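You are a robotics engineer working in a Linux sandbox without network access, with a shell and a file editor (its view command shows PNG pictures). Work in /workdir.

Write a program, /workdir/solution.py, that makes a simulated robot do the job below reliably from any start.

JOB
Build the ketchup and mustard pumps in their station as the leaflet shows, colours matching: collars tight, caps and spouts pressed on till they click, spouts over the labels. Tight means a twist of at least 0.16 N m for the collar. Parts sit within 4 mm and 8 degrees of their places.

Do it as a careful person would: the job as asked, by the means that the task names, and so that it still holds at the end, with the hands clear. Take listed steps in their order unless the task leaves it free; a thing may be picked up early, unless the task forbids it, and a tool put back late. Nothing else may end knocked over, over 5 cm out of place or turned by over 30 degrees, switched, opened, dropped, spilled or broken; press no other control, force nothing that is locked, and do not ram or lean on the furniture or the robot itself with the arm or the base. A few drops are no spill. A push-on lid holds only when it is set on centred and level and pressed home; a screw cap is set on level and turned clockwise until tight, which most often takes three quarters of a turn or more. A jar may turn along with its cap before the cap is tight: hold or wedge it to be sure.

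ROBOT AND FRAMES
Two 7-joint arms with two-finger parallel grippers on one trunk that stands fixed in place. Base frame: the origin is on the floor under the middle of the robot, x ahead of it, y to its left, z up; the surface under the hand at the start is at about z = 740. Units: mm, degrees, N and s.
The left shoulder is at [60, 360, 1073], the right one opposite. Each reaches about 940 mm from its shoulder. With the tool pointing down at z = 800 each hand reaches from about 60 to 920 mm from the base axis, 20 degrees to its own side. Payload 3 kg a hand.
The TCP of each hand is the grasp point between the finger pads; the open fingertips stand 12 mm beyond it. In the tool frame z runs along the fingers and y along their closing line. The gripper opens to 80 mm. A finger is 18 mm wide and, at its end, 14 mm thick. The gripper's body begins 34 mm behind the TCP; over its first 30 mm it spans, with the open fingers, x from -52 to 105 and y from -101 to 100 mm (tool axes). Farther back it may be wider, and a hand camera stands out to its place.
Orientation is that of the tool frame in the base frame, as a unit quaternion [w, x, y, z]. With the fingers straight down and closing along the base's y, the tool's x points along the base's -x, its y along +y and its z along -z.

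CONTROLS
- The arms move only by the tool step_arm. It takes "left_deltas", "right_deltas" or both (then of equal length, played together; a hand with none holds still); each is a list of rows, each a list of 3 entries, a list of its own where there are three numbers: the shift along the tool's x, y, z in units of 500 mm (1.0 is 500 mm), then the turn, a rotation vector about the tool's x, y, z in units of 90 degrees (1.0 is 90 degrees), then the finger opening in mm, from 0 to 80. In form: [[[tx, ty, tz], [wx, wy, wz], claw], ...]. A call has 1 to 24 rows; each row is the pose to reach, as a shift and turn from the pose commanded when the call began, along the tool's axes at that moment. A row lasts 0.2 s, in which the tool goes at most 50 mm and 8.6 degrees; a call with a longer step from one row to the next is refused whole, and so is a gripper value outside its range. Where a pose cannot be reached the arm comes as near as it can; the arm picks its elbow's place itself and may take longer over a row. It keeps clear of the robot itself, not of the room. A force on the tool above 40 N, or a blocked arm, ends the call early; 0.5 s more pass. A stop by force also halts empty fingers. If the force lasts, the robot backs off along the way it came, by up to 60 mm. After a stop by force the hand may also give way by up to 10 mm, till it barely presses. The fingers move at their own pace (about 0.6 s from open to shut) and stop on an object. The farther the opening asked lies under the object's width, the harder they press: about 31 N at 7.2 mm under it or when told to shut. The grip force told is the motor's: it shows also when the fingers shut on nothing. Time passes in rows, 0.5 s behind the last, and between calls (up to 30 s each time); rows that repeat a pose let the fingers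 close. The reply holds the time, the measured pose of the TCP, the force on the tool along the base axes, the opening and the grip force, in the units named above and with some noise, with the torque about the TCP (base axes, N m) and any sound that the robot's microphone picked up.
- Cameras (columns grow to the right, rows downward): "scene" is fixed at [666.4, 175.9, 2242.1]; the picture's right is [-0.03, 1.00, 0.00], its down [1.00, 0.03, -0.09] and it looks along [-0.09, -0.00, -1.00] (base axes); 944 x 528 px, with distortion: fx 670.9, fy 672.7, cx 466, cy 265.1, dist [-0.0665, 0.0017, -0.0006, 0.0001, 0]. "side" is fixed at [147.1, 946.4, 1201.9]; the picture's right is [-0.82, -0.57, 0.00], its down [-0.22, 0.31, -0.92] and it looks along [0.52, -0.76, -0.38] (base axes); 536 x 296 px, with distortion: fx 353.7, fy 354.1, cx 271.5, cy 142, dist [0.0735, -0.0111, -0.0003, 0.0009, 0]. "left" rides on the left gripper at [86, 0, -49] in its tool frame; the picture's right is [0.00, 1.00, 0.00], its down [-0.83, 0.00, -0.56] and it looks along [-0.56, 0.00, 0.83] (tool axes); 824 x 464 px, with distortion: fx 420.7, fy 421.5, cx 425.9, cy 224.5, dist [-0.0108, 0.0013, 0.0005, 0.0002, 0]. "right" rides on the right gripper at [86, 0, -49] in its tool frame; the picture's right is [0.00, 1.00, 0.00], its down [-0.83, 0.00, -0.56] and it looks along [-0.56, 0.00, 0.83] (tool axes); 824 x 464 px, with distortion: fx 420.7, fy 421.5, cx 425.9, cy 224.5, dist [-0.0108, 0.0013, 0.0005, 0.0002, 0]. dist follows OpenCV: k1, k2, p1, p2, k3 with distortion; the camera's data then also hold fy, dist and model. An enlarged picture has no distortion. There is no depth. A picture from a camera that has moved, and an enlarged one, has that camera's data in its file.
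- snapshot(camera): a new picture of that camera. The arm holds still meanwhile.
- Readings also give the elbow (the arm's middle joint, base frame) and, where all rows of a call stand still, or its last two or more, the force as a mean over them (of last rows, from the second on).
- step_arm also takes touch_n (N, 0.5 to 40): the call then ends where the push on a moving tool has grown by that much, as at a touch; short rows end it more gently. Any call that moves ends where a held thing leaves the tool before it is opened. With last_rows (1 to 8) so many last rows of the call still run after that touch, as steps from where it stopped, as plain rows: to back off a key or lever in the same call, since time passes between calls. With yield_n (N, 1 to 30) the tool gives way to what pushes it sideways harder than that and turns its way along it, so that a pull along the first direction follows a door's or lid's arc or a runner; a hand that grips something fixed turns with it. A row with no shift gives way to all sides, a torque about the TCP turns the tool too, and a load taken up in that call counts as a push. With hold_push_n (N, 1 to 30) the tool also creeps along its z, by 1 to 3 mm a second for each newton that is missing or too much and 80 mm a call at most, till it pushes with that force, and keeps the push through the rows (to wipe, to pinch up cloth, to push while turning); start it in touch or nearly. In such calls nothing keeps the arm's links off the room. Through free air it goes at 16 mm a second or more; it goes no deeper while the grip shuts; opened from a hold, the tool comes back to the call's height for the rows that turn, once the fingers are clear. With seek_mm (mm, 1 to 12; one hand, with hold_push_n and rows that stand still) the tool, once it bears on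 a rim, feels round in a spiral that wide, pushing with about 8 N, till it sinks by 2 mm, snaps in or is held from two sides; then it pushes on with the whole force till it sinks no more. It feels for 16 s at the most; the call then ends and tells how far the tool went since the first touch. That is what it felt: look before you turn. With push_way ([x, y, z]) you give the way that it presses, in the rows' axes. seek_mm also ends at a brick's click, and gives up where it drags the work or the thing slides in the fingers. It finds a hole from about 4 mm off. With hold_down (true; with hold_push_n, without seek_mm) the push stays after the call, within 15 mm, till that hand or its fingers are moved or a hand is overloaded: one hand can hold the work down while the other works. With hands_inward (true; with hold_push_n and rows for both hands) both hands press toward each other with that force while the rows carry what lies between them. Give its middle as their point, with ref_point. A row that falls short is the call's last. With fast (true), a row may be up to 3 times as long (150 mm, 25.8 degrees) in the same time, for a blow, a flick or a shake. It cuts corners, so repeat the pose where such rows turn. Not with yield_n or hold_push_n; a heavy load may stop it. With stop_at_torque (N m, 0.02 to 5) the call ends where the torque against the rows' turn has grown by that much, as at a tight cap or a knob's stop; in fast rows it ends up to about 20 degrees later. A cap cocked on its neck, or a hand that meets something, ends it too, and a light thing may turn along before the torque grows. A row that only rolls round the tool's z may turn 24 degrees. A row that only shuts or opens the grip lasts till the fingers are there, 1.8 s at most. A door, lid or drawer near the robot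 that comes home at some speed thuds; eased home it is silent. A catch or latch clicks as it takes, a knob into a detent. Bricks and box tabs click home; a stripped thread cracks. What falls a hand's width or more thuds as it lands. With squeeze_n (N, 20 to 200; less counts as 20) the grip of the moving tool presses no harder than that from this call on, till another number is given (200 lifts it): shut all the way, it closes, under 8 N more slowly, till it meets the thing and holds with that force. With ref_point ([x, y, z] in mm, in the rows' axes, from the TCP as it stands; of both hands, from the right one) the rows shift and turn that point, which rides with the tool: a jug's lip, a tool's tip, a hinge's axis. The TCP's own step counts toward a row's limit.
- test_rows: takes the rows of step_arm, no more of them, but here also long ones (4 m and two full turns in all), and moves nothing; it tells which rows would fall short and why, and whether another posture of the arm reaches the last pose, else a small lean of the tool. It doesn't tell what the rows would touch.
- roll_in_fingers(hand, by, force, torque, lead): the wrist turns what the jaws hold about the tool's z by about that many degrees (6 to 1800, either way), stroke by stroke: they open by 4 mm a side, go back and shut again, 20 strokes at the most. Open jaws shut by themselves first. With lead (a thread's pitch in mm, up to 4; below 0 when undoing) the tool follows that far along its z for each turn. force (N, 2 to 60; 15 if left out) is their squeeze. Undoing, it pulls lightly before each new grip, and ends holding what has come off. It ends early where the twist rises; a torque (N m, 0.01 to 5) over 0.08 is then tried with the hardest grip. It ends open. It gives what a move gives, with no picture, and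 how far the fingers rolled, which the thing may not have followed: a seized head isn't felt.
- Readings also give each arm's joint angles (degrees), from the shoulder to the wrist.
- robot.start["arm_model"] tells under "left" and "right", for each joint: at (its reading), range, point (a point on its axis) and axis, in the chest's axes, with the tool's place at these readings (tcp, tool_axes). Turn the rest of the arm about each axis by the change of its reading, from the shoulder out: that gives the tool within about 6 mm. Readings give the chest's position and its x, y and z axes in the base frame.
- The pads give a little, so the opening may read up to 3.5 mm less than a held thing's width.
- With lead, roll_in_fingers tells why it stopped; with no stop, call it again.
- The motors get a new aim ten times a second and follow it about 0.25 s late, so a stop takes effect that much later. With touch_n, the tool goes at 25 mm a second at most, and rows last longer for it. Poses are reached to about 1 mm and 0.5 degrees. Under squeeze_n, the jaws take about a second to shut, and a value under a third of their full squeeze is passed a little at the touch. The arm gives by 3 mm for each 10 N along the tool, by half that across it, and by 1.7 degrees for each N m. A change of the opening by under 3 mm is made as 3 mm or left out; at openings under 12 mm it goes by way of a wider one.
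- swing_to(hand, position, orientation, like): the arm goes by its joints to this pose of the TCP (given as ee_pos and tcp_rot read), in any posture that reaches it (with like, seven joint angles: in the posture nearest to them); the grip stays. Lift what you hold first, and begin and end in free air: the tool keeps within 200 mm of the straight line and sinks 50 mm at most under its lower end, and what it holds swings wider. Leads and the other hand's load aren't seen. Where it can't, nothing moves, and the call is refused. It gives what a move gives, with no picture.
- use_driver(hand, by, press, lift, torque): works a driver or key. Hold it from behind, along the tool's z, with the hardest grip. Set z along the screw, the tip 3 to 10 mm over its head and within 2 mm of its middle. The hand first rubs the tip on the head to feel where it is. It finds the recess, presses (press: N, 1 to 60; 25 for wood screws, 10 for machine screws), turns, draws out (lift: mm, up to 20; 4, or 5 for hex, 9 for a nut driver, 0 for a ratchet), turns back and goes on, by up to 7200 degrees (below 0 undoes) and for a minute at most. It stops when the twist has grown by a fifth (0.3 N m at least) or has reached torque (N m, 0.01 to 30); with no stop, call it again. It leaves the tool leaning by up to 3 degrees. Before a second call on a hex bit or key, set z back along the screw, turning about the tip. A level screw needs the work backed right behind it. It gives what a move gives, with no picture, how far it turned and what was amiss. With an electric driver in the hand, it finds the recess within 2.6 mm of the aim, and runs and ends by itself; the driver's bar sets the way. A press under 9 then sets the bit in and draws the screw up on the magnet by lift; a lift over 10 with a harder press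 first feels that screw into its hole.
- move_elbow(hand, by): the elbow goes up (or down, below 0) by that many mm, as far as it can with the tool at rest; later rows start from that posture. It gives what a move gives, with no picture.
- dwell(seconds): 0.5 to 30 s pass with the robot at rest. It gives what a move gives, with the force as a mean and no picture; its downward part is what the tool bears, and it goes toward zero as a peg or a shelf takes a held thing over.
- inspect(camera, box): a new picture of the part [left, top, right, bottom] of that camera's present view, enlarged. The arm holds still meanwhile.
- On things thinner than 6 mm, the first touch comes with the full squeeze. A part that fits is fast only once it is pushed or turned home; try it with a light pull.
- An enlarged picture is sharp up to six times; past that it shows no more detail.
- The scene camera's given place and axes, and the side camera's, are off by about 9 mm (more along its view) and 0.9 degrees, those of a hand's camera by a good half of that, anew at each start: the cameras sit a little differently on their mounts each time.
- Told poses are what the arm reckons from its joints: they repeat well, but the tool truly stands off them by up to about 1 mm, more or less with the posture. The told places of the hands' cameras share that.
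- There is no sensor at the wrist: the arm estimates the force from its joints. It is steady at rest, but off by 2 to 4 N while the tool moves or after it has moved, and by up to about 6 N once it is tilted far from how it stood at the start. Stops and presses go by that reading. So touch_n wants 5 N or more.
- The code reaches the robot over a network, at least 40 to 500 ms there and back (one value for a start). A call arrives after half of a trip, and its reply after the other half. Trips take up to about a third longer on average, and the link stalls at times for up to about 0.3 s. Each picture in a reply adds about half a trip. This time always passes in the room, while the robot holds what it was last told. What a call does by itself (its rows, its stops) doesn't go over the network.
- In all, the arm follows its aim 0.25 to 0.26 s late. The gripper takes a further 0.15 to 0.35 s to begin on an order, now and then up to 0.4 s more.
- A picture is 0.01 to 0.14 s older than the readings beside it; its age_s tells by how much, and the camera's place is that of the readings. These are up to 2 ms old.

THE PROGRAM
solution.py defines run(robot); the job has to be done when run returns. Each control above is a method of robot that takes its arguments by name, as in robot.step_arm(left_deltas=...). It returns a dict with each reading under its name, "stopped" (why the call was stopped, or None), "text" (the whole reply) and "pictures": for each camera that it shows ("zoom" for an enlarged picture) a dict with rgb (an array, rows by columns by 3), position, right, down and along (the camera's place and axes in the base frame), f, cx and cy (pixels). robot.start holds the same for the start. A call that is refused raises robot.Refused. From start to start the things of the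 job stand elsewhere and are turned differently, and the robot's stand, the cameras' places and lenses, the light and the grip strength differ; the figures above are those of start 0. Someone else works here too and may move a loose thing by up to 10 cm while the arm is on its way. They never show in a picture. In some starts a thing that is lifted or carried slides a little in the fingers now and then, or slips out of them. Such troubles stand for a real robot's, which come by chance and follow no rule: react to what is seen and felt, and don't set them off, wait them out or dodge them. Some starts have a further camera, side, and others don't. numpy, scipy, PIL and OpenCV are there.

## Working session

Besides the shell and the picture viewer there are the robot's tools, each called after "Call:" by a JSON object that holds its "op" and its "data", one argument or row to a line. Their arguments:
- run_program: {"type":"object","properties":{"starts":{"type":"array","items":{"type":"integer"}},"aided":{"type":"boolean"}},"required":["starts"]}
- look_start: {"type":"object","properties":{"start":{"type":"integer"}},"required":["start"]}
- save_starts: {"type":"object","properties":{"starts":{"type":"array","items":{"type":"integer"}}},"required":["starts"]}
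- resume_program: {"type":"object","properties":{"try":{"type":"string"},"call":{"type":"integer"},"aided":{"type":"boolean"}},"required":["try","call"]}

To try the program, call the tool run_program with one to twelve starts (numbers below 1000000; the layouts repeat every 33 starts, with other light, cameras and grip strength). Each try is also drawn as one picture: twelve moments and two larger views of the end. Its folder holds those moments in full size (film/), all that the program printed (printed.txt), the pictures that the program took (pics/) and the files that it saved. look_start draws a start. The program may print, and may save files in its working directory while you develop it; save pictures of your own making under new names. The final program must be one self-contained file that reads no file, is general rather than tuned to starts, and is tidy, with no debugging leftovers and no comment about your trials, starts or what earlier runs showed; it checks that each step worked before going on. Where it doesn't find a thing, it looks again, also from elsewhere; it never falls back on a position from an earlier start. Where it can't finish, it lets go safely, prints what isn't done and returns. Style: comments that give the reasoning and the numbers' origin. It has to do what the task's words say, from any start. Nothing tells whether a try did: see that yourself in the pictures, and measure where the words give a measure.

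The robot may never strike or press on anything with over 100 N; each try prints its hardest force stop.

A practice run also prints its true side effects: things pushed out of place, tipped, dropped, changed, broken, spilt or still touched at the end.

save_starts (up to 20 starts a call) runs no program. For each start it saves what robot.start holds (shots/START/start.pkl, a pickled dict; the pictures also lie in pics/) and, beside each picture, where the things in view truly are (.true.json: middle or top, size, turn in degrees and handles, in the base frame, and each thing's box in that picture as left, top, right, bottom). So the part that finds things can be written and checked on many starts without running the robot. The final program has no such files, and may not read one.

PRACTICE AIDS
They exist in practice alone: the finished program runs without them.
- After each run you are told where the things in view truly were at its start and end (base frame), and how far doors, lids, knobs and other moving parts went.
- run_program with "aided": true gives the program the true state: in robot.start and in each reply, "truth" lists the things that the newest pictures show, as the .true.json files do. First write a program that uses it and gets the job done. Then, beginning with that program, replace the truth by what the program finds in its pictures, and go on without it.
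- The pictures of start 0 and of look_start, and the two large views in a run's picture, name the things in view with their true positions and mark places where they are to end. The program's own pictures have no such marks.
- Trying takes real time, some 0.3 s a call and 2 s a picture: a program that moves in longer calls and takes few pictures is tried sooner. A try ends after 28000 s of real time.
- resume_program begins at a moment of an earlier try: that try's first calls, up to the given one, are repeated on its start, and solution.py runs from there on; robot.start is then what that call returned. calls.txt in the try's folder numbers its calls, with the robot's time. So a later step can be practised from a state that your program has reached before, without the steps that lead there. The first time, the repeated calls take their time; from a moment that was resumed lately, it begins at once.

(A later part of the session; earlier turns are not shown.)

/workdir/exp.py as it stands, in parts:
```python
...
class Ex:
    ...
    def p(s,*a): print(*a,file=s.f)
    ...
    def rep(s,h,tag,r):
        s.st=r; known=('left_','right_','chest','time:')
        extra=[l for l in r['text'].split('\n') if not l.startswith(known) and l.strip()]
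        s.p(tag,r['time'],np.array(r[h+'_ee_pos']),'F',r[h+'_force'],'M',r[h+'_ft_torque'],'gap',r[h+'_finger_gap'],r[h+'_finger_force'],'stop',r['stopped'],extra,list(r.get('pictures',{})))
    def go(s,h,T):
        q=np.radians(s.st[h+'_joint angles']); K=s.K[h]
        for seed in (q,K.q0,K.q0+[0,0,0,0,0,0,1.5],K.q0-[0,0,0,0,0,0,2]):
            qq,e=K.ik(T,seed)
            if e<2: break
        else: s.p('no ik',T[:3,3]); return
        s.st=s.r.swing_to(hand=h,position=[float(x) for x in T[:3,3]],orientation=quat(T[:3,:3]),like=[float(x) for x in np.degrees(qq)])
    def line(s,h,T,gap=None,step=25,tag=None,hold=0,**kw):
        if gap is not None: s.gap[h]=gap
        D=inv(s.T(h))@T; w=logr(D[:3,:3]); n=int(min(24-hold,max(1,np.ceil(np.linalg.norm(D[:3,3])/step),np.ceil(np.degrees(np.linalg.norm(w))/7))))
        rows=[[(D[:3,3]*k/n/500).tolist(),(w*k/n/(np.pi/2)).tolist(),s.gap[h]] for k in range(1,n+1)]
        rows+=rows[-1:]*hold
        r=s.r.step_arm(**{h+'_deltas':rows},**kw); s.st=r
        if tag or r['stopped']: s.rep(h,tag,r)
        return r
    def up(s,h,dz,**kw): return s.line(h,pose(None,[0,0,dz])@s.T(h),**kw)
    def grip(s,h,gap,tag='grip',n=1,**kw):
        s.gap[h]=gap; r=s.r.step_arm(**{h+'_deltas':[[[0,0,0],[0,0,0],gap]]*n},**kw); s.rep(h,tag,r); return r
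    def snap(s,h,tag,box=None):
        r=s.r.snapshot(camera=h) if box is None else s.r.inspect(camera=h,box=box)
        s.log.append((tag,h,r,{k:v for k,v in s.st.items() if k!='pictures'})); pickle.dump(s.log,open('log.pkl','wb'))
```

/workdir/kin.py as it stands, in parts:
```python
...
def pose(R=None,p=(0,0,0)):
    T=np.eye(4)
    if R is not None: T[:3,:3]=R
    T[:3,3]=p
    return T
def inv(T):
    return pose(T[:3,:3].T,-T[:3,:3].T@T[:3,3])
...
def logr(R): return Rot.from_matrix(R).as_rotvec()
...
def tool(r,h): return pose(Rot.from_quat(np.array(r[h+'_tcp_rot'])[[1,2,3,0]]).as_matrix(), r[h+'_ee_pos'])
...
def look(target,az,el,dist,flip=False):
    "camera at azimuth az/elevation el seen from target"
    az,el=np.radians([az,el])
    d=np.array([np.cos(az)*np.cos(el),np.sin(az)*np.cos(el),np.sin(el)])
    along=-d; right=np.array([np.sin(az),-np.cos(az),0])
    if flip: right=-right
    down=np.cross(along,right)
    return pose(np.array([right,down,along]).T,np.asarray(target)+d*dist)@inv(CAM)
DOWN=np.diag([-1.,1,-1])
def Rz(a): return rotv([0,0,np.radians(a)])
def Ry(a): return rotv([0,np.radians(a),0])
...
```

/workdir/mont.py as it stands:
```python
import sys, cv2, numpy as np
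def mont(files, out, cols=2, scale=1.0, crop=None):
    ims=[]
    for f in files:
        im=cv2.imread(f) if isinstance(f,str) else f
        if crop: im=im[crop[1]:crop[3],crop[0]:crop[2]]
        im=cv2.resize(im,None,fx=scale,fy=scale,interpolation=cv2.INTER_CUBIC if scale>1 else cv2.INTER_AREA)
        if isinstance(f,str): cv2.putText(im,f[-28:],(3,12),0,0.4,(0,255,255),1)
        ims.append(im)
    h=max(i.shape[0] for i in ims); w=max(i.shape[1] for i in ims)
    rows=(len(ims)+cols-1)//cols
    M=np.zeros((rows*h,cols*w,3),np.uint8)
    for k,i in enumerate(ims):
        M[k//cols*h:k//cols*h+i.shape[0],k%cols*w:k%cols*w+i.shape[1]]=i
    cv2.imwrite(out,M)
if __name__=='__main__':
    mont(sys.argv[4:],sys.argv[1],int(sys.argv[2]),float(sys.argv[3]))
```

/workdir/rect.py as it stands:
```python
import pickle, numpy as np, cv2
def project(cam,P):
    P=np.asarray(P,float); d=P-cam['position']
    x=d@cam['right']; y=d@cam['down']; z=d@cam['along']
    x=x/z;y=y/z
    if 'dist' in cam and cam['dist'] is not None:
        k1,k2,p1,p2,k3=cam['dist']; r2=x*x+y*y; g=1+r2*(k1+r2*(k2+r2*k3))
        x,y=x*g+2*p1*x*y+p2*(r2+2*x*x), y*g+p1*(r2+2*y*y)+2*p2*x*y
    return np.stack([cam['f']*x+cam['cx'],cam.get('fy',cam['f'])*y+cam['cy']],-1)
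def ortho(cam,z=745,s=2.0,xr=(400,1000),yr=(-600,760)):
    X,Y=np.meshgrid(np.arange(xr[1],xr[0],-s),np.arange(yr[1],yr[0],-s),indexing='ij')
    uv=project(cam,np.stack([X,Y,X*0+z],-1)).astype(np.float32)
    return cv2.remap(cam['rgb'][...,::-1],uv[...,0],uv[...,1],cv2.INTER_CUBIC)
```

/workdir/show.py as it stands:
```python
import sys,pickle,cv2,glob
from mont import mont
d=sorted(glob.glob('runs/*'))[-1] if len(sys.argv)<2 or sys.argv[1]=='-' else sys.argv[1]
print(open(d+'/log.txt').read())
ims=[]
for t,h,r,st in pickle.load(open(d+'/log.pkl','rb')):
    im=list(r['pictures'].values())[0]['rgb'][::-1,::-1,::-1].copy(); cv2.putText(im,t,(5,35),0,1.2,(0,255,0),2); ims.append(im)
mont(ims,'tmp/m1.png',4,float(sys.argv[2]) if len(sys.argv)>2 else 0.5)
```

View /workdir/tmp/m1.png

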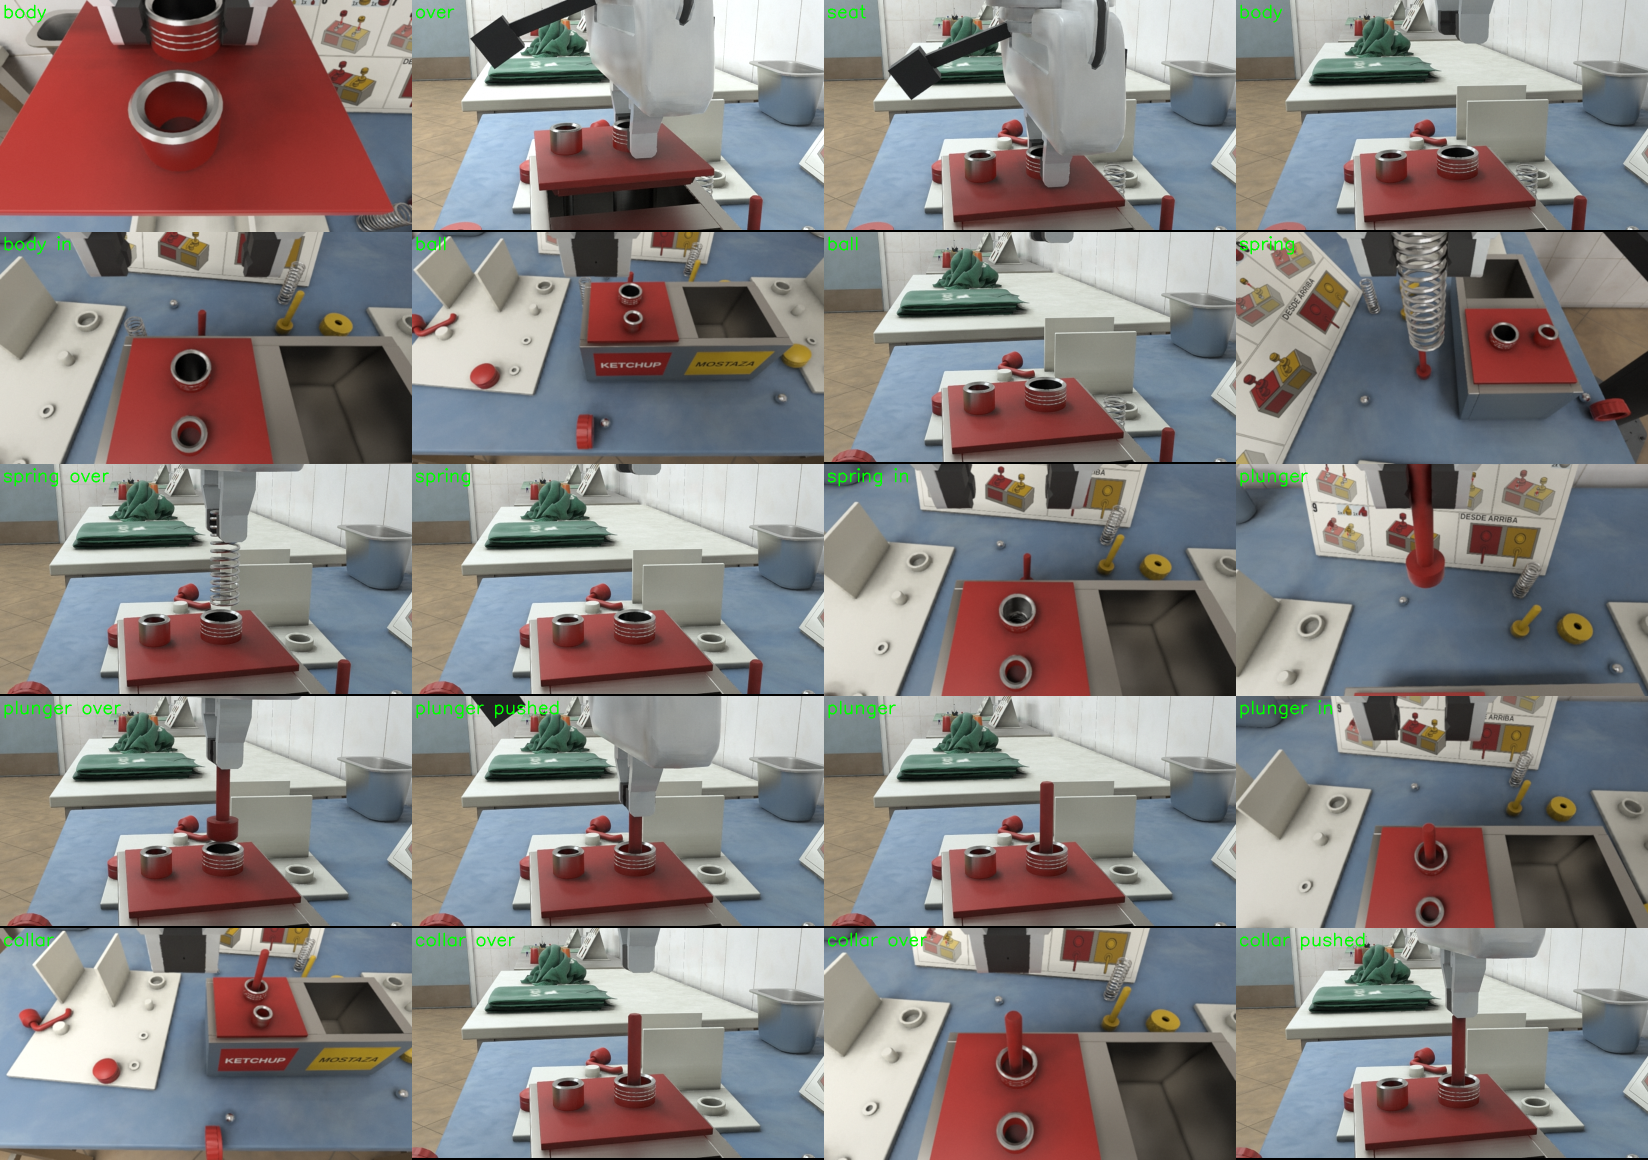

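```bash
cd /workdir; python3 - <<'E'
s=open('exp.py').read()
s=s.replace("known=('left_','right_','chest','time:')","known=('left_','right_','chest','time:','left joints','right joints','stopped in','stops so')")
s=s.replace("'stop',r['stopped'],extra,list(r.get('pictures',{}))","(r['stopped'] or '')[11:90],extra or ''")
s+='''
    def turn(s,h,c,deg,dz=0,step=5,tag='turn',**kw):
        T=s.T(h); n=int(np.ceil(abs(deg)/step)); rows=[]
        for k in range(1,n+1):
            D=inv(T)@pose(None,np.array(c)+[0,0,dz*k/n])@pose(Rz(deg*k/n))@pose(None,-np.array(c))@T
            rows.append([(D[:3,3]/500).tolist(),(logr(D[:3,:3])/(np.pi/2)).tolist(),s.gap[h]])
        r=s.r.step_arm(**{h+'_deltas':rows},**kw); s.rep(h,tag+' %.1f'%np.degrees(logr(tool(r,h)[:3,:3]@T[:3,:3].T)[2]),r); return r
def lean(az,t,high=True):
    "hand leans toward azimuth az by t; camera on the high side"
    return Rz(az)@Ry(t)@(DOWN if high else Rz(180)@DOWN)
'''
open('exp.py','w').write(s)
E
cat > solution.py <<'E'
import sys; sys.path.insert(0,'/workdir')
from exp import *
def run(robot):
    e=Ex(robot); L='left'
    S=pose(Rz(-89),[656,104,835]); W=S@pose(None,[-66,0,0]); bar=(W@[0,17,24,1])[:3]; out=(W@[0,-33,24,1])[:3]
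    e.go('right',look(bar+[-15,0,25],-100,15,330))
    def watch(tag): e.snap('right',tag,[290,150,560,300])
    def own(tag): e.snap(L,tag)
    def pick(p,yaw,gap,tag,R=None):
        R=Rz(yaw)@DOWN if R is None else R
        e.go(L,pose(R,[p[0],p[1],1000])); e.line(L,pose(R,np.array(p)+[0,0,30]),gap=gap,step=40); e.line(L,pose(R,p),step=10)
        e.grip(L,0,'shut '+tag); e.line(L,pose(R,[p[0],p[1],1000]))
    B=pose(Rz(-95),[798,464,859]); pick((B@[0,17,-4,1])[:3],-5,50,'body')
    R=Rz(1)@DOWN
    e.line(L,pose(R,[bar[0],bar[1],1000])); e.line(L,pose(R,bar+[0,0,16]))
    e.line(L,pose(R,bar+[0,0,-10]),step=3,touch_n=8,tag='seat'); e.grip(L,50); e.up(L,100)
    pick([563,-56,753],-45,26,'ball'); own('ball'); e.line(L,pose(R,[bar[0],bar[1],1000])); e.line(L,pose(R,bar+[0,0,14])); e.grip(L,25,n=4); e.up(L,100)
    pick([757,243,806],-60,32,'spring'); e.line(L,pose(R,[bar[0],bar[1],1000])); e.line(L,pose(R,bar+[0,0,75]))
    e.line(L,pose(R,bar+[0,0,14]),step=4,touch_n=6,tag='in'); e.grip(L,32,n=4); e.up(L,100)
    pick([770,162,808],0,30,'plunger'); e.line(L,pose(R,[bar[0],bar[1],1000])); e.line(L,pose(R,bar+[0,0,75]))
    e.line(L,pose(R,bar+[0,0,20]),step=3,touch_n=6,tag='in'); e.grip(L,20,n=4); e.up(L,100); watch('plunger')
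    R=lean(130,42); off=-R[:,2]*3
    pick(np.array([525,251,754.5])+off,0,52,'collar',R); own('collar'); e.snap(L,'collar',[260,280,590,464])
    c=np.array([671.5,170.7,859])
    e.line(L,pose(R,c+off+[0,0,140])); e.line(L,pose(R,c+off+[0,0,68]),tag='over');  watch('collar over'); own('collar over')
    e.line(L,pose(R,c+off+[0,0,-5]),step=4,touch_n=6,tag='in'); watch('collar pushed'); own('collar pushed')
    e.rep(L,'dwell',robot.dwell(seconds=1))
    for k in range(4):
        e.turn(L,c,-20); 
    watch('turned')
E
```

```text
(no output)
```

Call:
{"op": "run_program", "data": {
  "starts": [3]
}}

```text
start 3: the program crashed; ended at 27 s after 12 calls; force stops 0; side effects: none; picture: runs/007_start3/film.png
truly, at the start (base frame, mm): sauce station middle [656.0, 104.0, 787.0], turned -89.0 degrees; pump body middle [798.0, 464.0, 807.0], turned -95.0 degrees; valve ball middle [855.0, 209.0, 747.0], turned -27.0 degrees; valve ball middle [527.0, 202.0, 747.0], turned -9.0 degrees; spring middle [874.0, 17.0, 775.0], turned 112.0 degrees; plunger middle [770.0, 162.0, 777.0], turned -110.0 degrees; pump body middle [784.0, -288.0, 807.0], turned -91.0 degrees; valve ball middle [752.0, -84.0, 747.0], turned -106.0 degrees; valve ball middle [563.0, -56.0, 747.0], turned -9.0 degrees; spring middle [757.0, 243.0, 775.0], turned -45.0 degrees; plunger middle [807.0, 33.0, 777.0], turned -97.0 degrees; collar middle [525.0, 251.0, 749.0], turned -174.0 degrees; plunger cap middle [594.0, 389.0, 759.0], turned -149.0 degrees; spout middle [707.0, 529.0, 754.0], turned -137.0 degrees; collar middle [807.0, -47.0, 749.0], turned 141.0 degrees; plunger cap middle [634.0, -106.0, 756.0], turned -16.0 degrees
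truly, at the end (base frame, mm): sauce station middle [656.0, 104.0, 787.0], turned -89.0 degrees; pump body middle [655.0, 171.0, 806.0], turned -89.0 degrees; valve ball middle [855.0, 209.0, 747.0], turned -27.0 degrees; valve ball middle [527.0, 202.0, 747.0], turned -9.0 degrees; spring middle [874.0, 17.0, 775.0], turned 112.0 degrees; plunger middle [770.0, 162.0, 777.0], turned -110.0 degrees; pump body middle [784.0, -288.0, 807.0], turned -91.0 degrees; valve ball middle [752.0, -84.0, 747.0], turned -106.0 degrees; valve ball middle [563.0, -56.0, 747.0], turned -9.0 degrees; spring middle [757.0, 243.0, 775.0], turned -45.0 degrees; plunger middle [807.0, 33.0, 777.0], turned -97.0 degrees; collar middle [525.0, 251.0, 749.0], turned -174.0 degrees; plunger cap middle [594.0, 389.0, 759.0], turned -149.0 degrees; spout middle [707.0, 529.0, 754.0], turned -137.0 degrees; collar middle [807.0, -47.0, 749.0], turned 141.0 degrees; plunger cap middle [634.0, -106.0, 756.0], turned -16.0 degrees
Traceback (most recent call last):
  File "solution.py", line 17, in run
    pick([563,-56,753],-45,26,'ball'); own('ball'); e.line(L,pose(R,[bar[0],bar[1],1000])); e.line(L,pose(R,bar+[0,0,14])); e.grip(L,25,n=4); e.up(L,100)
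    ~~~~^^^^^^^^^^^^^^^^^^^^^^^^^^^^^
  File "solution.py", line 11, in pick
    e.go(L,pose(R,[p[0],p[1],1000])); e.line(L,pose(R,np.array(p)+[0,0,30]),gap=gap,step=40); e.line(L,pose(R,p),step=10)
    ~~~~^^^^^^^^^^^^^^^^^^^^^^^^^^^^
  File "/workdir/exp.py", line 22, in go
    s.st=s.r.swing_to(hand=h,position=[float(x) for x in T[:3,3]],orientation=quat(T[:3,:3]),like=[float(x) for x in np.degrees(qq)])
         ~~~~~~~~~~~~^^^^^^^^^^^^^^^^^^^^^^^^^^^^^^^^^^^^^^^^^^^^^^^^^^^^^^^^^^^^^^^^^^^^^^^^^^^^^^^^^^^^^^^^^^^^^^^^^^^^^^^^^^^^^^^^
Refused: it found no way there; nothing moved
```

```bash
cd /workdir; python3 show.py; tail -22 runs/007*/calls.txt | tr '\n' ';'
```

```text
shut body 12.4 [814.5 462.6 854.6] F [1.4, -1.3, 1.9] M [-0.22, 0.18, 0.13] gap 31.0 36.0  
seat 23.3 [672.1 170.7 853.6] F [0.7, -0.1, 2.8] M [0.08, 0.2, 0.11] gap 31.0 36.2 row 9 (left hand): the force on the tool changed by as much as was asked; the c 
grip 24.8 [671.3 170.9 853.5] F [2.4, -0.6, 0.6] M [-0.05, 0.23, 0.08] gap 50.0 0.1  

1 4.0 s swing_to;2 7.2 s swing_to;3 8.8 s step_arm;4 10.3 s step_arm;5 12.4 s step_arm;6 14.5 s step_arm;7 18.4 s step_arm;8 20.3 s step_arm;9 23.3 s step_arm;10 24.8 s step_arm;11 26.6 s step_arm;Traceback (most recent call last):
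  File "/workdir/show.py", line 6, in <module>
    for t,h,r,st in pickle.load(open(d+'/log.pkl','rb')):
                                ~~~~^^^^^^^^^^^^^^^^^^^
FileNotFoundError: [Errno 2] No such file or directory: 'runs/007_start3/log.pkl'
```

View /workdir/tmp/m1.png

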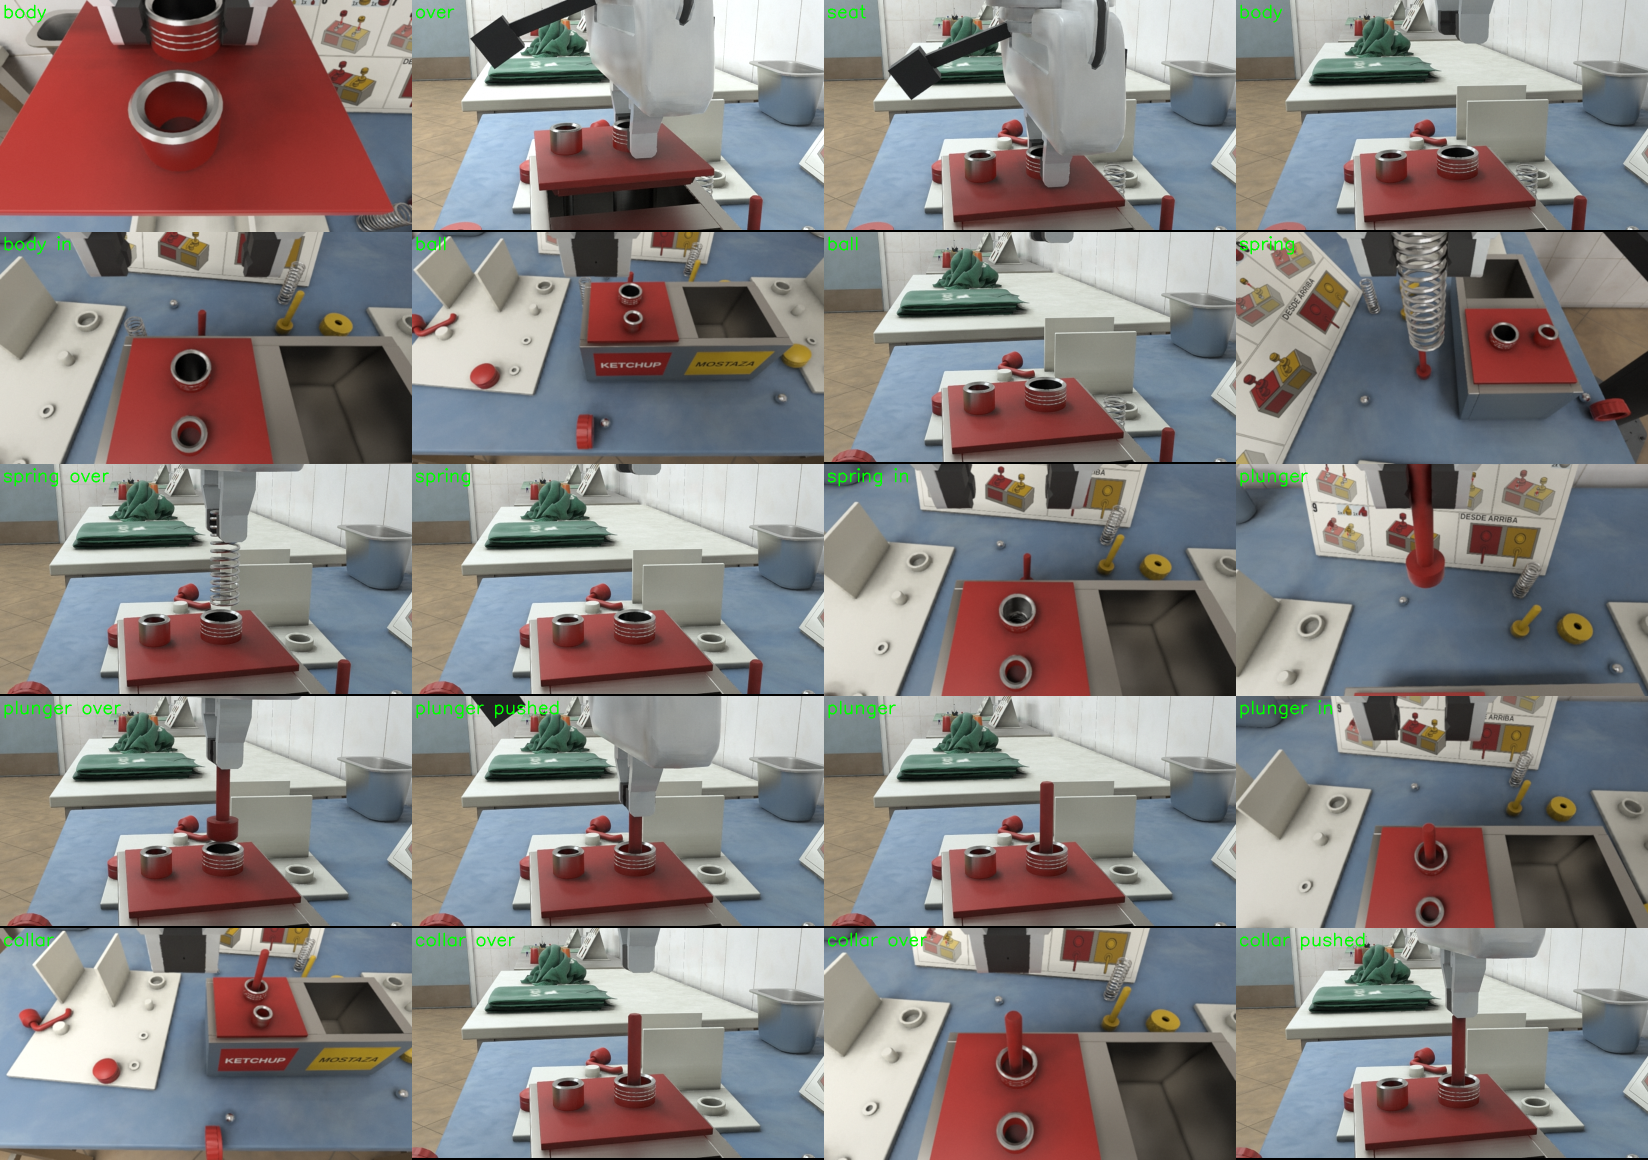

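```bash
cd /workdir; python3 - <<'E'
s=open('solution.py').read()
l="    e.go('right',look(bar+[-15,0,25],-100,15,330))\n"
s=s.replace(l,"    e.go('right',pose(DOWN,[330,-420,1120]))\n")
s=s.replace("; watch('plunger')\n","\n"+l+"    watch('plunger')\n")
open('solution.py','w').write(s)
E
```

```text
(no output)
```

Call:
{"op": "run_program", "data": {
  "starts": [3]
}}

```text
start 3: the program ran to its end; ended at 132 s after 63 calls; force stops 2, the hardest at 54 N; side effects: sp collar red is still touched; picture: runs/008_start3/film.png
truly, at the start (base frame, mm): sauce station middle [656.0, 104.0, 787.0], turned -89.0 degrees; pump body middle [798.0, 464.0, 807.0], turned -95.0 degrees; valve ball middle [855.0, 209.0, 747.0], turned -27.0 degrees; valve ball middle [527.0, 202.0, 747.0], turned -9.0 degrees; spring middle [874.0, 17.0, 775.0], turned 112.0 degrees; plunger middle [770.0, 162.0, 777.0], turned -110.0 degrees; pump body middle [784.0, -288.0, 807.0], turned -91.0 degrees; valve ball middle [752.0, -84.0, 747.0], turned -106.0 degrees; valve ball middle [563.0, -56.0, 747.0], turned -9.0 degrees; spring middle [757.0, 243.0, 775.0], turned -45.0 degrees; plunger middle [807.0, 33.0, 777.0], turned -97.0 degrees; collar middle [525.0, 251.0, 749.0], turned -174.0 degrees; plunger cap middle [594.0, 389.0, 759.0], turned -149.0 degrees; spout middle [707.0, 529.0, 754.0], turned -137.0 degrees; collar middle [807.0, -47.0, 749.0], turned 141.0 degrees; plunger cap middle [634.0, -106.0, 756.0], turned -16.0 degrees
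truly, at the end (base frame, mm): sauce station middle [656.0, 104.0, 787.0], turned -89.0 degrees; pump body middle [801.0, 464.0, 807.0], turned -95.0 degrees; valve ball middle [855.0, 209.0, 747.0], turned -27.0 degrees; valve ball middle [527.0, 202.0, 747.0], turned -9.0 degrees; spring middle [874.0, 17.0, 775.0], turned 112.0 degrees; plunger middle [672.0, 170.0, 856.0], turned -109.0 degrees; pump body middle [784.0, -288.0, 807.0], turned -91.0 degrees; valve ball middle [752.0, -84.0, 747.0], turned -106.0 degrees; valve ball middle [563.0, -56.0, 747.0], turned -9.0 degrees; spring middle [672.0, 170.0, 783.0], turned 16.0 degrees; plunger middle [807.0, 33.0, 777.0], turned -97.0 degrees; collar middle [671.0, 171.0, 848.0], turned 95.0 degrees; plunger cap middle [594.0, 389.0, 759.0], turned -149.0 degrees; spout middle [707.0, 529.0, 754.0], turned -137.0 degrees; collar middle [807.0, -47.0, 749.0], turned 141.0 degrees; plunger cap middle [634.0, -106.0, 756.0], turned -16.0 degrees
```

```bash
cd /workdir; python3 show.py; tail -22 runs/008*/calls.txt | tr '\n' ';'
```

```text
shut body 11.0 [814.4 463.  853.6] F [1.0, -1.1, 1.3] M [-0.15, -0.07, 0.07] gap 31.0 35.5  
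None 12.6 [814.7 463.  928.2] F [1.3, -1.7, 0.7] M [0.04, 0.06, 0.08] gap 0.0 25.0 row 4 (left hand): the held thing left the tool; the commanded pose is now the  
seat 21.3 [671.6 170.4 848.6] F [0.2, -1.6, 2.7] M [-0.02, -0.08, 0.21] gap 0.0 25.6  
grip 23.0 [671.6 170.4 848.8] F [0.1, -1.5, 2.7] M [-0.04, -0.09, 0.21] gap 49.8 0.2  
None 29.5 [563.3 -56.6 801.1] F [-1.8, -2.1, 2.6] M [0.28, -0.15, 0.15] gap 25.8 0.1 row 6 (left hand): the force on the tool passed its limit at 40 N (the readings 
None 31.1 [566.9 -57.8 798.8] F [1.2, -0.5, 2.5] M [-0.07, 0.15, 0.19] gap 25.8 0.0 row 4 (left hand): the force on the tool passed its limit at 54 N (the readings 
shut ball 32.7 [566.5 -57.9 799.1] F [-1.3, 0.9, 4.5] M [-0.05, -0.08, 0.21] gap 0.0 28.2  
grip 44.3 [671.7 171.4 872.8] F [0.2, -2.1, 1.6] M [0.06, -0.05, 0.14] gap 25.0 0.1  
shut spring 54.4 [756.4 242.9 805.8] F [1.1, -1.9, 1.4] M [0.01, 0.14, 0.2] gap 21.5 36.5  
in 65.4 [671.9 170.  872.6] F [1.5, -0.8, 2.1] M [-0.1, 0.09, 0.16] gap 21.5 35.8  
grip 67.6 [671.9 170.  872.8] F [1.5, -0.8, 2.1] M [-0.09, 0.1, 0.17] gap 31.5 0.1  
shut plunger 78.0 [769.6 161.9 808.8] F [-0.2, -1.4, 1.8] M [-0.08, -0.04, 0.1] gap 9.0 36.2  
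in 88.5 [672.1 169.8 886.7] F [1.4, -1.1, 1.9] M [-0.06, 0.02, 0.21] gap 9.0 36.0 row 18 (left hand): the force on the tool changed by as much as was asked; the  
grip 90.5 [672.1 169.8 886.7] F [1.4, -1.1, 1.8] M [-0.06, 0.03, 0.22] gap 20.0 0.1  
shut collar 105.5 [524.5 252.7 757.2] F [-0.8, 0.3, 2.3] M [-0.04, -0.12, 0.05] gap 41.0 35.6  
over 113.7 [670.  172.4 929.4] F [-0.1, -0.3, 1.0] M [-0.01, -0.21, -0.05] gap 40.0 36.1  
in 119.8 [670.4 172.5 854.8] F [-1.1, 0.4, 2.7] M [-0.08, -0.13, 0.08] gap 40.0 35.6  
dwell 123.1 [670.4 172.5 855.1] F [-1.2, 0.3, 2.7] M [-0.06, -0.14, 0.09] gap 40.0 35.6  
turn -20.2 125.6 [671.3 172.7 855.8] F [1.1, -1.1, 0.3] M [-0.06, -0.04, 0.1] gap 40.0 36.0  
turn -20.0 127.3 [672.1 172.2 855.1] F [-0.5, -0.4, 1.5] M [0.02, 0.02, 0.33] gap 40.0 35.5  
turn -20.1 129.1 [672.1 172.  855.3] F [1.7, -1.9, 1.2] M [0.04, 0.11, -0.16] gap 40.0 36.2  
turn -19.7 130.8 [672.8 171.6 855.6] F [1.0, -3.1, 1.4] M [0.13, 0.07, -0.15] gap 40.0 36.1  

42 95.7 s swing_to;43 96.1 s inspect;44 99.5 s swing_to;45 101.8 s step_arm;46 103.4 s step_arm;47 105.5 s step_arm;48 108.4 s step_arm;49 108.9 s snapshot;50 109.5 s inspect;51 112.1 s step_arm;52 113.7 s step_arm;53 114.1 s inspect;54 114.8 s snapshot;55 119.8 s step_arm;56 120.2 s inspect;57 120.9 s snapshot;58 123.1 s dwell;59 125.6 s step_arm;60 127.3 s step_arm;61 129.1 s step_arm;62 130.8 s step_arm;63 131.3 s inspect;
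```

```bash
cd /workdir; python3 - <<'E'
s=open('solution.py').read()
s=s.replace("pick([563,-56,753],-45,26,'ball')","pick([527,201,753],0,21,'ball')")
s=s.replace("pick((B@[0,17,-4,1])[:3],-5,50,'body')","pick((B@[0,17,-4,1])[:3],-5,50,'body')\n    if e.st['left_finger_gap']<5: e.grip(L,50); pick((B@[0,18.5,-4,1])[:3],-5,50,'body')")
open('solution.py','w').write(s)
E
```

```text
(no output)
```

Call:
{"op": "run_program", "data": {
  "starts": [3]
}}

```text
start 3: the program ran to its end; ended at 127 s after 63 calls; force stops 0; side effects: sp collar red is still touched; picture: runs/009_start3/film.png
truly, at the start (base frame, mm): sauce station middle [656.0, 104.0, 787.0], turned -89.0 degrees; pump body middle [798.0, 464.0, 807.0], turned -95.0 degrees; valve ball middle [855.0, 209.0, 747.0], turned -27.0 degrees; valve ball middle [527.0, 202.0, 747.0], turned -9.0 degrees; spring middle [874.0, 17.0, 775.0], turned 112.0 degrees; plunger middle [770.0, 162.0, 777.0], turned -110.0 degrees; pump body middle [784.0, -288.0, 807.0], turned -91.0 degrees; valve ball middle [752.0, -84.0, 747.0], turned -106.0 degrees; valve ball middle [563.0, -56.0, 747.0], turned -9.0 degrees; spring middle [757.0, 243.0, 775.0], turned -45.0 degrees; plunger middle [807.0, 33.0, 777.0], turned -97.0 degrees; collar middle [525.0, 251.0, 749.0], turned -174.0 degrees; plunger cap middle [594.0, 389.0, 759.0], turned -149.0 degrees; spout middle [707.0, 529.0, 754.0], turned -137.0 degrees; collar middle [807.0, -47.0, 749.0], turned 141.0 degrees; plunger cap middle [634.0, -106.0, 756.0], turned -16.0 degrees
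truly, at the end (base frame, mm): sauce station middle [656.0, 104.0, 787.0], turned -89.0 degrees; pump body middle [655.0, 170.0, 806.0], turned -89.0 degrees; valve ball middle [855.0, 209.0, 747.0], turned -27.0 degrees; valve ball middle [671.0, 170.0, 763.0], turned -25.0 degrees; spring middle [874.0, 17.0, 775.0], turned 112.0 degrees; plunger middle [671.0, 171.0, 869.0], turned -108.0 degrees; pump body middle [784.0, -288.0, 807.0], turned -91.0 degrees; valve ball middle [752.0, -84.0, 747.0], turned -106.0 degrees; valve ball middle [563.0, -56.0, 747.0], turned -9.0 degrees; spring middle [672.0, 170.0, 797.0], turned 17.0 degrees; plunger middle [807.0, 33.0, 777.0], turned -97.0 degrees; collar middle [671.0, 170.0, 864.0], turned 107.0 degrees; plunger cap middle [594.0, 389.0, 759.0], turned -149.0 degrees; spout middle [707.0, 529.0, 754.0], turned -137.0 degrees; collar middle [807.0, -47.0, 749.0], turned 141.0 degrees; plunger cap middle [634.0, -106.0, 756.0], turned -16.0 degrees
```

```bash
cd /workdir; python3 show.py; tail -12 runs/009*/calls.txt | tr '\n' ';'
```

```text
shut body 11.0 [815.4 462.8 854.9] F [2.0, -0.5, 0.1] M [-0.27, 0.26, 0.03] gap 31.0 35.5  
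seat 21.7 [672.1 170.3 853.9] F [1.3, -1.3, 1.0] M [-0.13, -0.11, 0.19] gap 31.0 35.9 row 9 (left hand): the force on the tool changed by as much as was asked; the c 
grip 23.3 [672.1 170.2 853.9] F [1.5, -1.0, 2.4] M [-0.15, 0.04, 0.18] gap 50.0 0.0  
shut ball 32.5 [526.7 200.5 753.2] F [0.2, -0.7, 3.3] M [-0.14, -0.06, 0.17] gap 12.5 35.9  
grip 42.6 [672.2 170.7 873.5] F [0.8, -0.8, 0.9] M [-0.14, -0.04, 0.17] gap 25.5 0.1  ['heard: thud']
shut spring 52.3 [757.9 244.1 807.2] F [2.3, 1.6, 2.8] M [-0.37, 0.22, 0.03] gap 21.8 36.2  
in 63.5 [671.7 170.1 872.4] F [2.0, -1.3, 2.5] M [-0.08, 0.14, 0.23] gap 21.5 35.8  
grip 65.7 [671.7 170.1 872.5] F [2.0, -1.3, 2.5] M [-0.09, 0.15, 0.23] gap 31.5 0.1  
shut plunger 74.8 [769.7 161.8 807.6] F [2.0, 0.0, 1.7] M [-0.14, 0.13, 0.16] gap 9.0 36.2  
in 84.6 [671.8 170.4 898.8] F [0.7, -1.6, 2.0] M [-0.01, -0.03, 0.21] gap 9.0 35.8 row 15 (left hand): the force on the tool changed by as much as was asked; the  
grip 86.8 [671.8 170.4 898.8] F [0.7, -1.6, 1.5] M [0.0, -0.04, 0.21] gap 20.0 0.1  
shut collar 101.4 [523.3 252.7 756.3] F [-1.0, 0.1, 2.1] M [-0.01, -0.14, 0.08] gap 41.0 35.5  
over 109.7 [670.5 173.3 928.7] F [-0.9, -0.2, 1.0] M [0.04, -0.21, 0.17] gap 41.0 35.8  
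in 115.4 [671.1 171.8 871.3] F [-0.7, -0.3, 1.4] M [-0.05, -0.22, 0.11] gap 41.0 36.0 row 17 (left hand): the force on the tool changed by as much as was asked; the  
dwell 118.7 [671.1 171.8 871.4] F [-0.9, -0.3, 1.5] M [-0.06, -0.21, 0.11] gap 41.0 36.9  
turn -19.8 120.5 [670.5 171.9 870.5] F [-1.3, 0.9, 0.6] M [-0.16, -0.13, 0.06] gap 41.0 36.1  
turn -20.0 122.2 [670.8 172.9 872. ] F [1.7, -0.8, 0.1] M [-0.07, 0.05, -0.11] gap 41.0 36.0  
turn -20.1 124.0 [672.2 172.7 871.5] F [0.7, -0.9, 0.4] M [-0.05, 0.06, 0.06] gap 41.0 35.7  
turn -19.9 125.7 [672.3 171.9 871.9] F [1.0, -1.1, -0.1] M [-0.16, 0.13, 0.07] gap 41.0 36.3  

52 109.7 s step_arm;53 110.1 s inspect;54 110.8 s snapshot;55 115.4 s step_arm;56 115.9 s inspect;57 116.5 s snapshot;58 118.7 s dwell;59 120.5 s step_arm;60 122.2 s step_arm;61 124.0 s step_arm;62 125.7 s step_arm;63 126.2 s inspect;
```

View /workdir/tmp/m1.png

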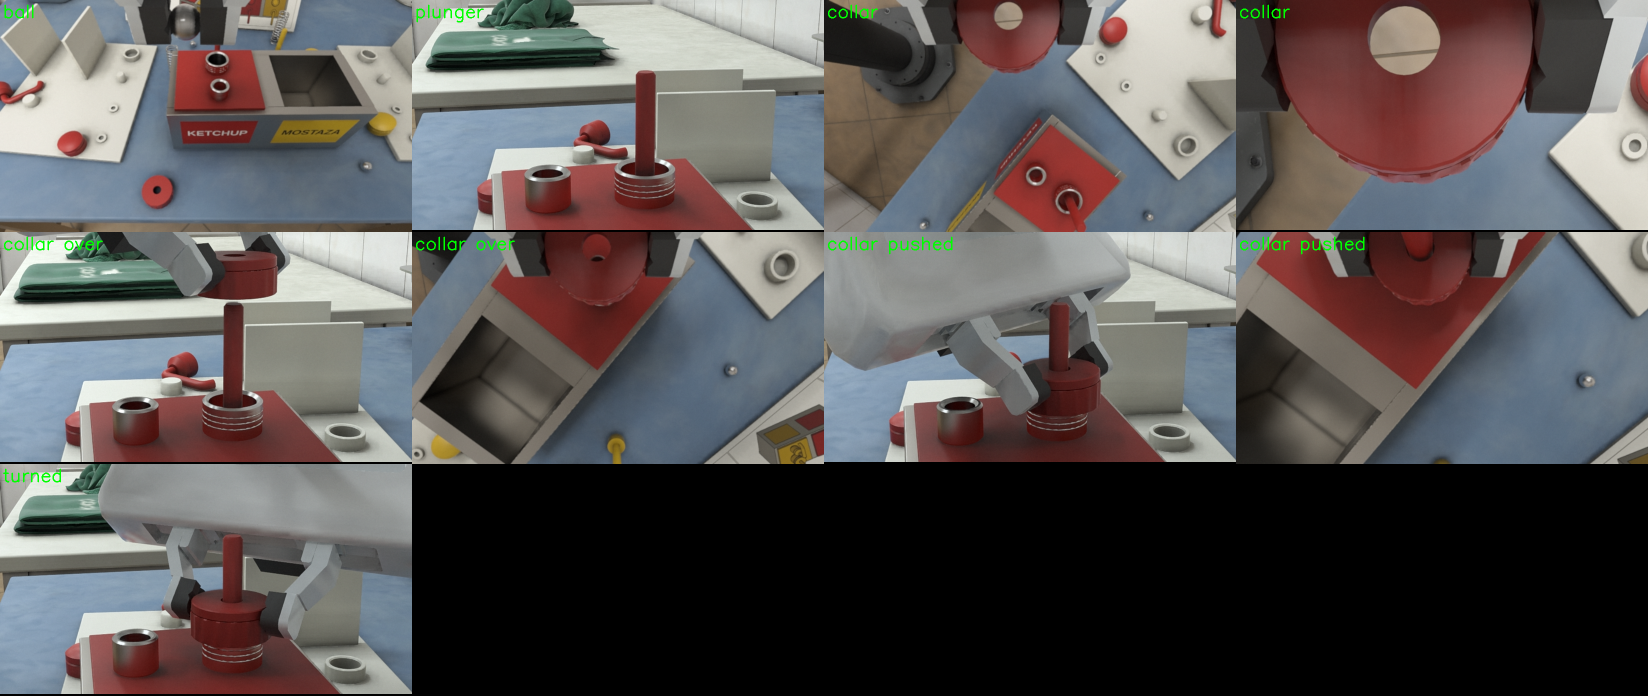

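```bash
cd /workdir; cat > solution.py <<'E'
import sys; sys.path.insert(0,'/workdir')
from exp import *
def run(robot):
    robot.start=robot.dwell(seconds=0.5)
    e=Ex(robot); L='left'
    def watch(tag):
        r=robot.snapshot(camera='right')
        e.p([(t['name'],t['centre'],t['yaw'],t['tilt']) for t in r['truth'] if t['name'] in('collar',) and abs(t['centre'][1]-170)<9], [k for k in r['truth'][0]] if tag=='open' else '')
        e.snap('right',tag,[340,180,510,276])
    e.grip(L,54); e.up(L,70); watch('open')
    c=np.array([671.3,170.3,875.5]); R=Rz(60)@DOWN
    e.go(L,pose(R,c+[0,0,70])); e.line(L,pose(R,c),step=8,touch_n=6,tag='down'); e.grip(L,0); watch('vertical')
    for k in range(3):
        e.turn(L,c,-60,dz=-0.5,step=10)
    watch('180')
    for k in range(4):
        r=robot.roll_in_fingers(hand=L,by=180,force=15,lead=3,torque=0.25); e.rep(L,'roll',r); watch('roll')
E
```

```text
(no output)
```

Call:
{"op": "resume_program", "data": {
  "try": "009_start3",
  "call": 63,
  "aided": true
}}

```text
start 3: the program ran to its end; ended at 234 s after 27 calls; force stops 0; side effects: sp plunger red is still touched; picture: runs/010_start3/film.png
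truly, at the start (base frame, mm): sauce station middle [656.0, 104.0, 787.0], turned -89.0 degrees; pump body middle [798.0, 464.0, 807.0], turned -95.0 degrees; valve ball middle [855.0, 209.0, 747.0], turned -27.0 degrees; valve ball middle [527.0, 202.0, 747.0], turned -9.0 degrees; spring middle [874.0, 17.0, 775.0], turned 112.0 degrees; plunger middle [770.0, 162.0, 777.0], turned -110.0 degrees; pump body middle [784.0, -288.0, 807.0], turned -91.0 degrees; valve ball middle [752.0, -84.0, 747.0], turned -106.0 degrees; valve ball middle [563.0, -56.0, 747.0], turned -9.0 degrees; spring middle [757.0, 243.0, 775.0], turned -45.0 degrees; plunger middle [807.0, 33.0, 777.0], turned -97.0 degrees; collar middle [525.0, 251.0, 749.0], turned -174.0 degrees; plunger cap middle [594.0, 389.0, 759.0], turned -149.0 degrees; spout middle [707.0, 529.0, 754.0], turned -137.0 degrees; collar middle [807.0, -47.0, 749.0], turned 141.0 degrees; plunger cap middle [634.0, -106.0, 756.0], turned -16.0 degrees
truly, at the end (base frame, mm): sauce station middle [656.0, 104.0, 787.0], turned -89.0 degrees; pump body middle [655.0, 170.0, 806.0], turned -90.0 degrees; valve ball middle [855.0, 209.0, 747.0], turned -27.0 degrees; valve ball middle [671.0, 170.0, 763.0], turned -27.0 degrees; spring middle [874.0, 17.0, 775.0], turned 112.0 degrees; plunger middle [671.0, 169.0, 869.0], turned 2.0 degrees; pump body middle [784.0, -288.0, 807.0], turned -91.0 degrees; valve ball middle [752.0, -84.0, 747.0], turned -106.0 degrees; valve ball middle [563.0, -56.0, 747.0], turned -9.0 degrees; spring middle [670.0, 169.0, 796.0], turned -90.0 degrees; plunger middle [807.0, 33.0, 777.0], turned -97.0 degrees; collar middle [671.0, 170.0, 854.0], turned -72.0 degrees; plunger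 cap middle [594.0, 389.0, 759.0], turned -149.0 degrees; spout middle [707.0, 529.0, 754.0], turned -137.0 degrees; collar middle [807.0, -47.0, 749.0], turned 141.0 degrees; plunger cap middle [634.0, -106.0, 756.0], turned -16.0 degrees
```

```bash
cd /workdir; python3 show.py
```

```text
grip 129.4 [672.4 171.8 871.7] F [0.2, -1.2, 0.2] M [-0.14, 0.06, 0.1] gap 54.0 0.0  
[('collar', [671.0, 170.0, 861.0], 106.0, 0)] ['name', 'centre', 'size', 'yaw', 'tilt', 'foot_top_z']
down 138.8 [671.1 170.1 875.6] F [0.9, -1.6, 1.6] M [0.0, -0.02, 0.23] gap 54.0 0.0  
grip 141.0 [671.2 170.3 875.5] F [0.7, -1.4, 1.7] M [-0.02, -0.05, 0.22] gap 40.0 35.4  
[('collar', [671.0, 170.0, 861.0], 106.0, 0)] 
turn -60.4 144.6 [671.8 169.5 875.1] F [0.5, -0.4, 1.7] M [-0.17, -0.14, 0.26] gap 40.0 36.4  
turn -59.9 146.7 [670.8 170.3 874.9] F [2.6, -0.9, 2.2] M [0.08, 0.22, 0.1] gap 40.0 35.4  
turn -59.8 148.9 [671.2 170.5 874.5] F [-0.2, -0.6, 1.3] M [-0.12, -0.09, 0.22] gap 40.0 35.6  
[('collar', [671.0, 171.0, 859.0], -74.0, 0)] 
roll 168.8 [670.7 170.7 873.2] F [1.0, -1.3, 2.1] M [-0.1, -0.06, 0.24] gap 61.5 0.1  ['fingers rolled: 180.0', 'strokes: 3']
[('collar', [671.0, 171.0, 858.0], 106.0, 0)] 
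roll 189.8 [670.4 170.2 872.6] F [1.1, 0.2, 0.7] M [-0.24, -0.08, 0.1] gap 61.2 0.0  ['fingers rolled: 180.0', 'strokes: 3']
[('collar', [670.0, 170.0, 857.0], -74.0, 0)] 
roll 210.9 [671.4 169.5 872.6] F [-0.5, -1.6, 3.0] M [-0.11, -0.12, 0.16] gap 61.0 0.1  ['fingers rolled: 180.0', 'strokes: 3']
[('collar', [671.0, 170.0, 856.0], 106.0, 0)] 
roll 232.6 [671.5 169.6 872.6] F [1.5, -1.2, 1.9] M [-0.12, 0.07, 0.12] gap 61.0 0.1  ['fingers rolled: 180.0', 'strokes: 3']
[('collar', [671.0, 170.0, 854.0], -72.0, 0)] 
```

```bash
cd /workdir; cat > solution.py <<'E'
import sys; sys.path.insert(0,'/workdir')
from exp import *
def run(robot):
    robot.start=robot.dwell(seconds=0.5)
    e=Ex(robot); L='left'
    def watch(tag):
        r=robot.snapshot(camera='right')
        e.p([(t['name'],t['centre'],t['yaw'],t['tilt']) for t in r['truth'] if t['name'] in('collar','pump body','sauce station') and abs(t['centre'][1]-140)<39])
        e.snap('right',tag,[340,180,510,276])
    e.grip(L,54); e.up(L,70)
    c=np.array([671.,170.,858]); R=lean(150,42); P=c-R[:,2]*3
    e.go(L,pose(R,P+[0,0,70])); e.line(L,pose(R,P),step=8,touch_n=6,tag='down'); e.grip(L,0); watch('tilted')
    for k in range(12):
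        r=e.turn(L,c,-10,dz=-0.08,step=2.5)
        e.rep(L,'   dwell',robot.dwell(seconds=0.5))
        if k%3==2: watch('t')
E
```

```text
(no output)
```

Call:
{"op": "resume_program", "data": {
  "try": "010_start3",
  "call": 90,
  "aided": true
}}

```text
start 3: the program ran to its end; ended at 289 s after 40 calls; force stops 0; side effects: sp collar red is still touched; picture: runs/011_start3/film.png
truly, at the start (base frame, mm): sauce station middle [656.0, 104.0, 787.0], turned -89.0 degrees; pump body middle [798.0, 464.0, 807.0], turned -95.0 degrees; valve ball middle [855.0, 209.0, 747.0], turned -27.0 degrees; valve ball middle [527.0, 202.0, 747.0], turned -9.0 degrees; spring middle [874.0, 17.0, 775.0], turned 112.0 degrees; plunger middle [770.0, 162.0, 777.0], turned -110.0 degrees; pump body middle [784.0, -288.0, 807.0], turned -91.0 degrees; valve ball middle [752.0, -84.0, 747.0], turned -106.0 degrees; valve ball middle [563.0, -56.0, 747.0], turned -9.0 degrees; spring middle [757.0, 243.0, 775.0], turned -45.0 degrees; plunger middle [807.0, 33.0, 777.0], turned -97.0 degrees; collar middle [525.0, 251.0, 749.0], turned -174.0 degrees; plunger cap middle [594.0, 389.0, 759.0], turned -149.0 degrees; spout middle [707.0, 529.0, 754.0], turned -137.0 degrees; collar middle [807.0, -47.0, 749.0], turned 141.0 degrees; plunger cap middle [634.0, -106.0, 756.0], turned -16.0 degrees
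truly, at the end (base frame, mm): sauce station middle [651.0, 104.0, 792.0], turned -89.0 degrees; pump body middle [648.0, 169.0, 810.0], turned -89.0 degrees; valve ball middle [855.0, 209.0, 747.0], turned -27.0 degrees; spring middle [874.0, 17.0, 775.0], turned 112.0 degrees; plunger middle [659.0, 169.0, 874.0], turned 4.0 degrees; pump body middle [784.0, -288.0, 807.0], turned -91.0 degrees; valve ball middle [752.0, -84.0, 747.0], turned -106.0 degrees; valve ball middle [563.0, -56.0, 747.0], turned -9.0 degrees; plunger middle [807.0, 33.0, 777.0], turned -97.0 degrees; collar middle [660.0, 170.0, 859.0], turned -118.0 degrees; plunger cap middle [594.0, 389.0, 759.0], turned -149.0 degrees; spout middle [707.0, 529.0, 754.0], turned -137.0 degrees; collar middle [807.0, -47.0, 749.0], turned 141.0 degrees; plunger cap middle [634.0, -106.0, 756.0], turned -16.0 degrees; spout middle [633.0, -333.0, 760.0], turned -134.0 degrees; draining board middle [719.0, 421.0, 788.0], turned -95.0 degrees
```

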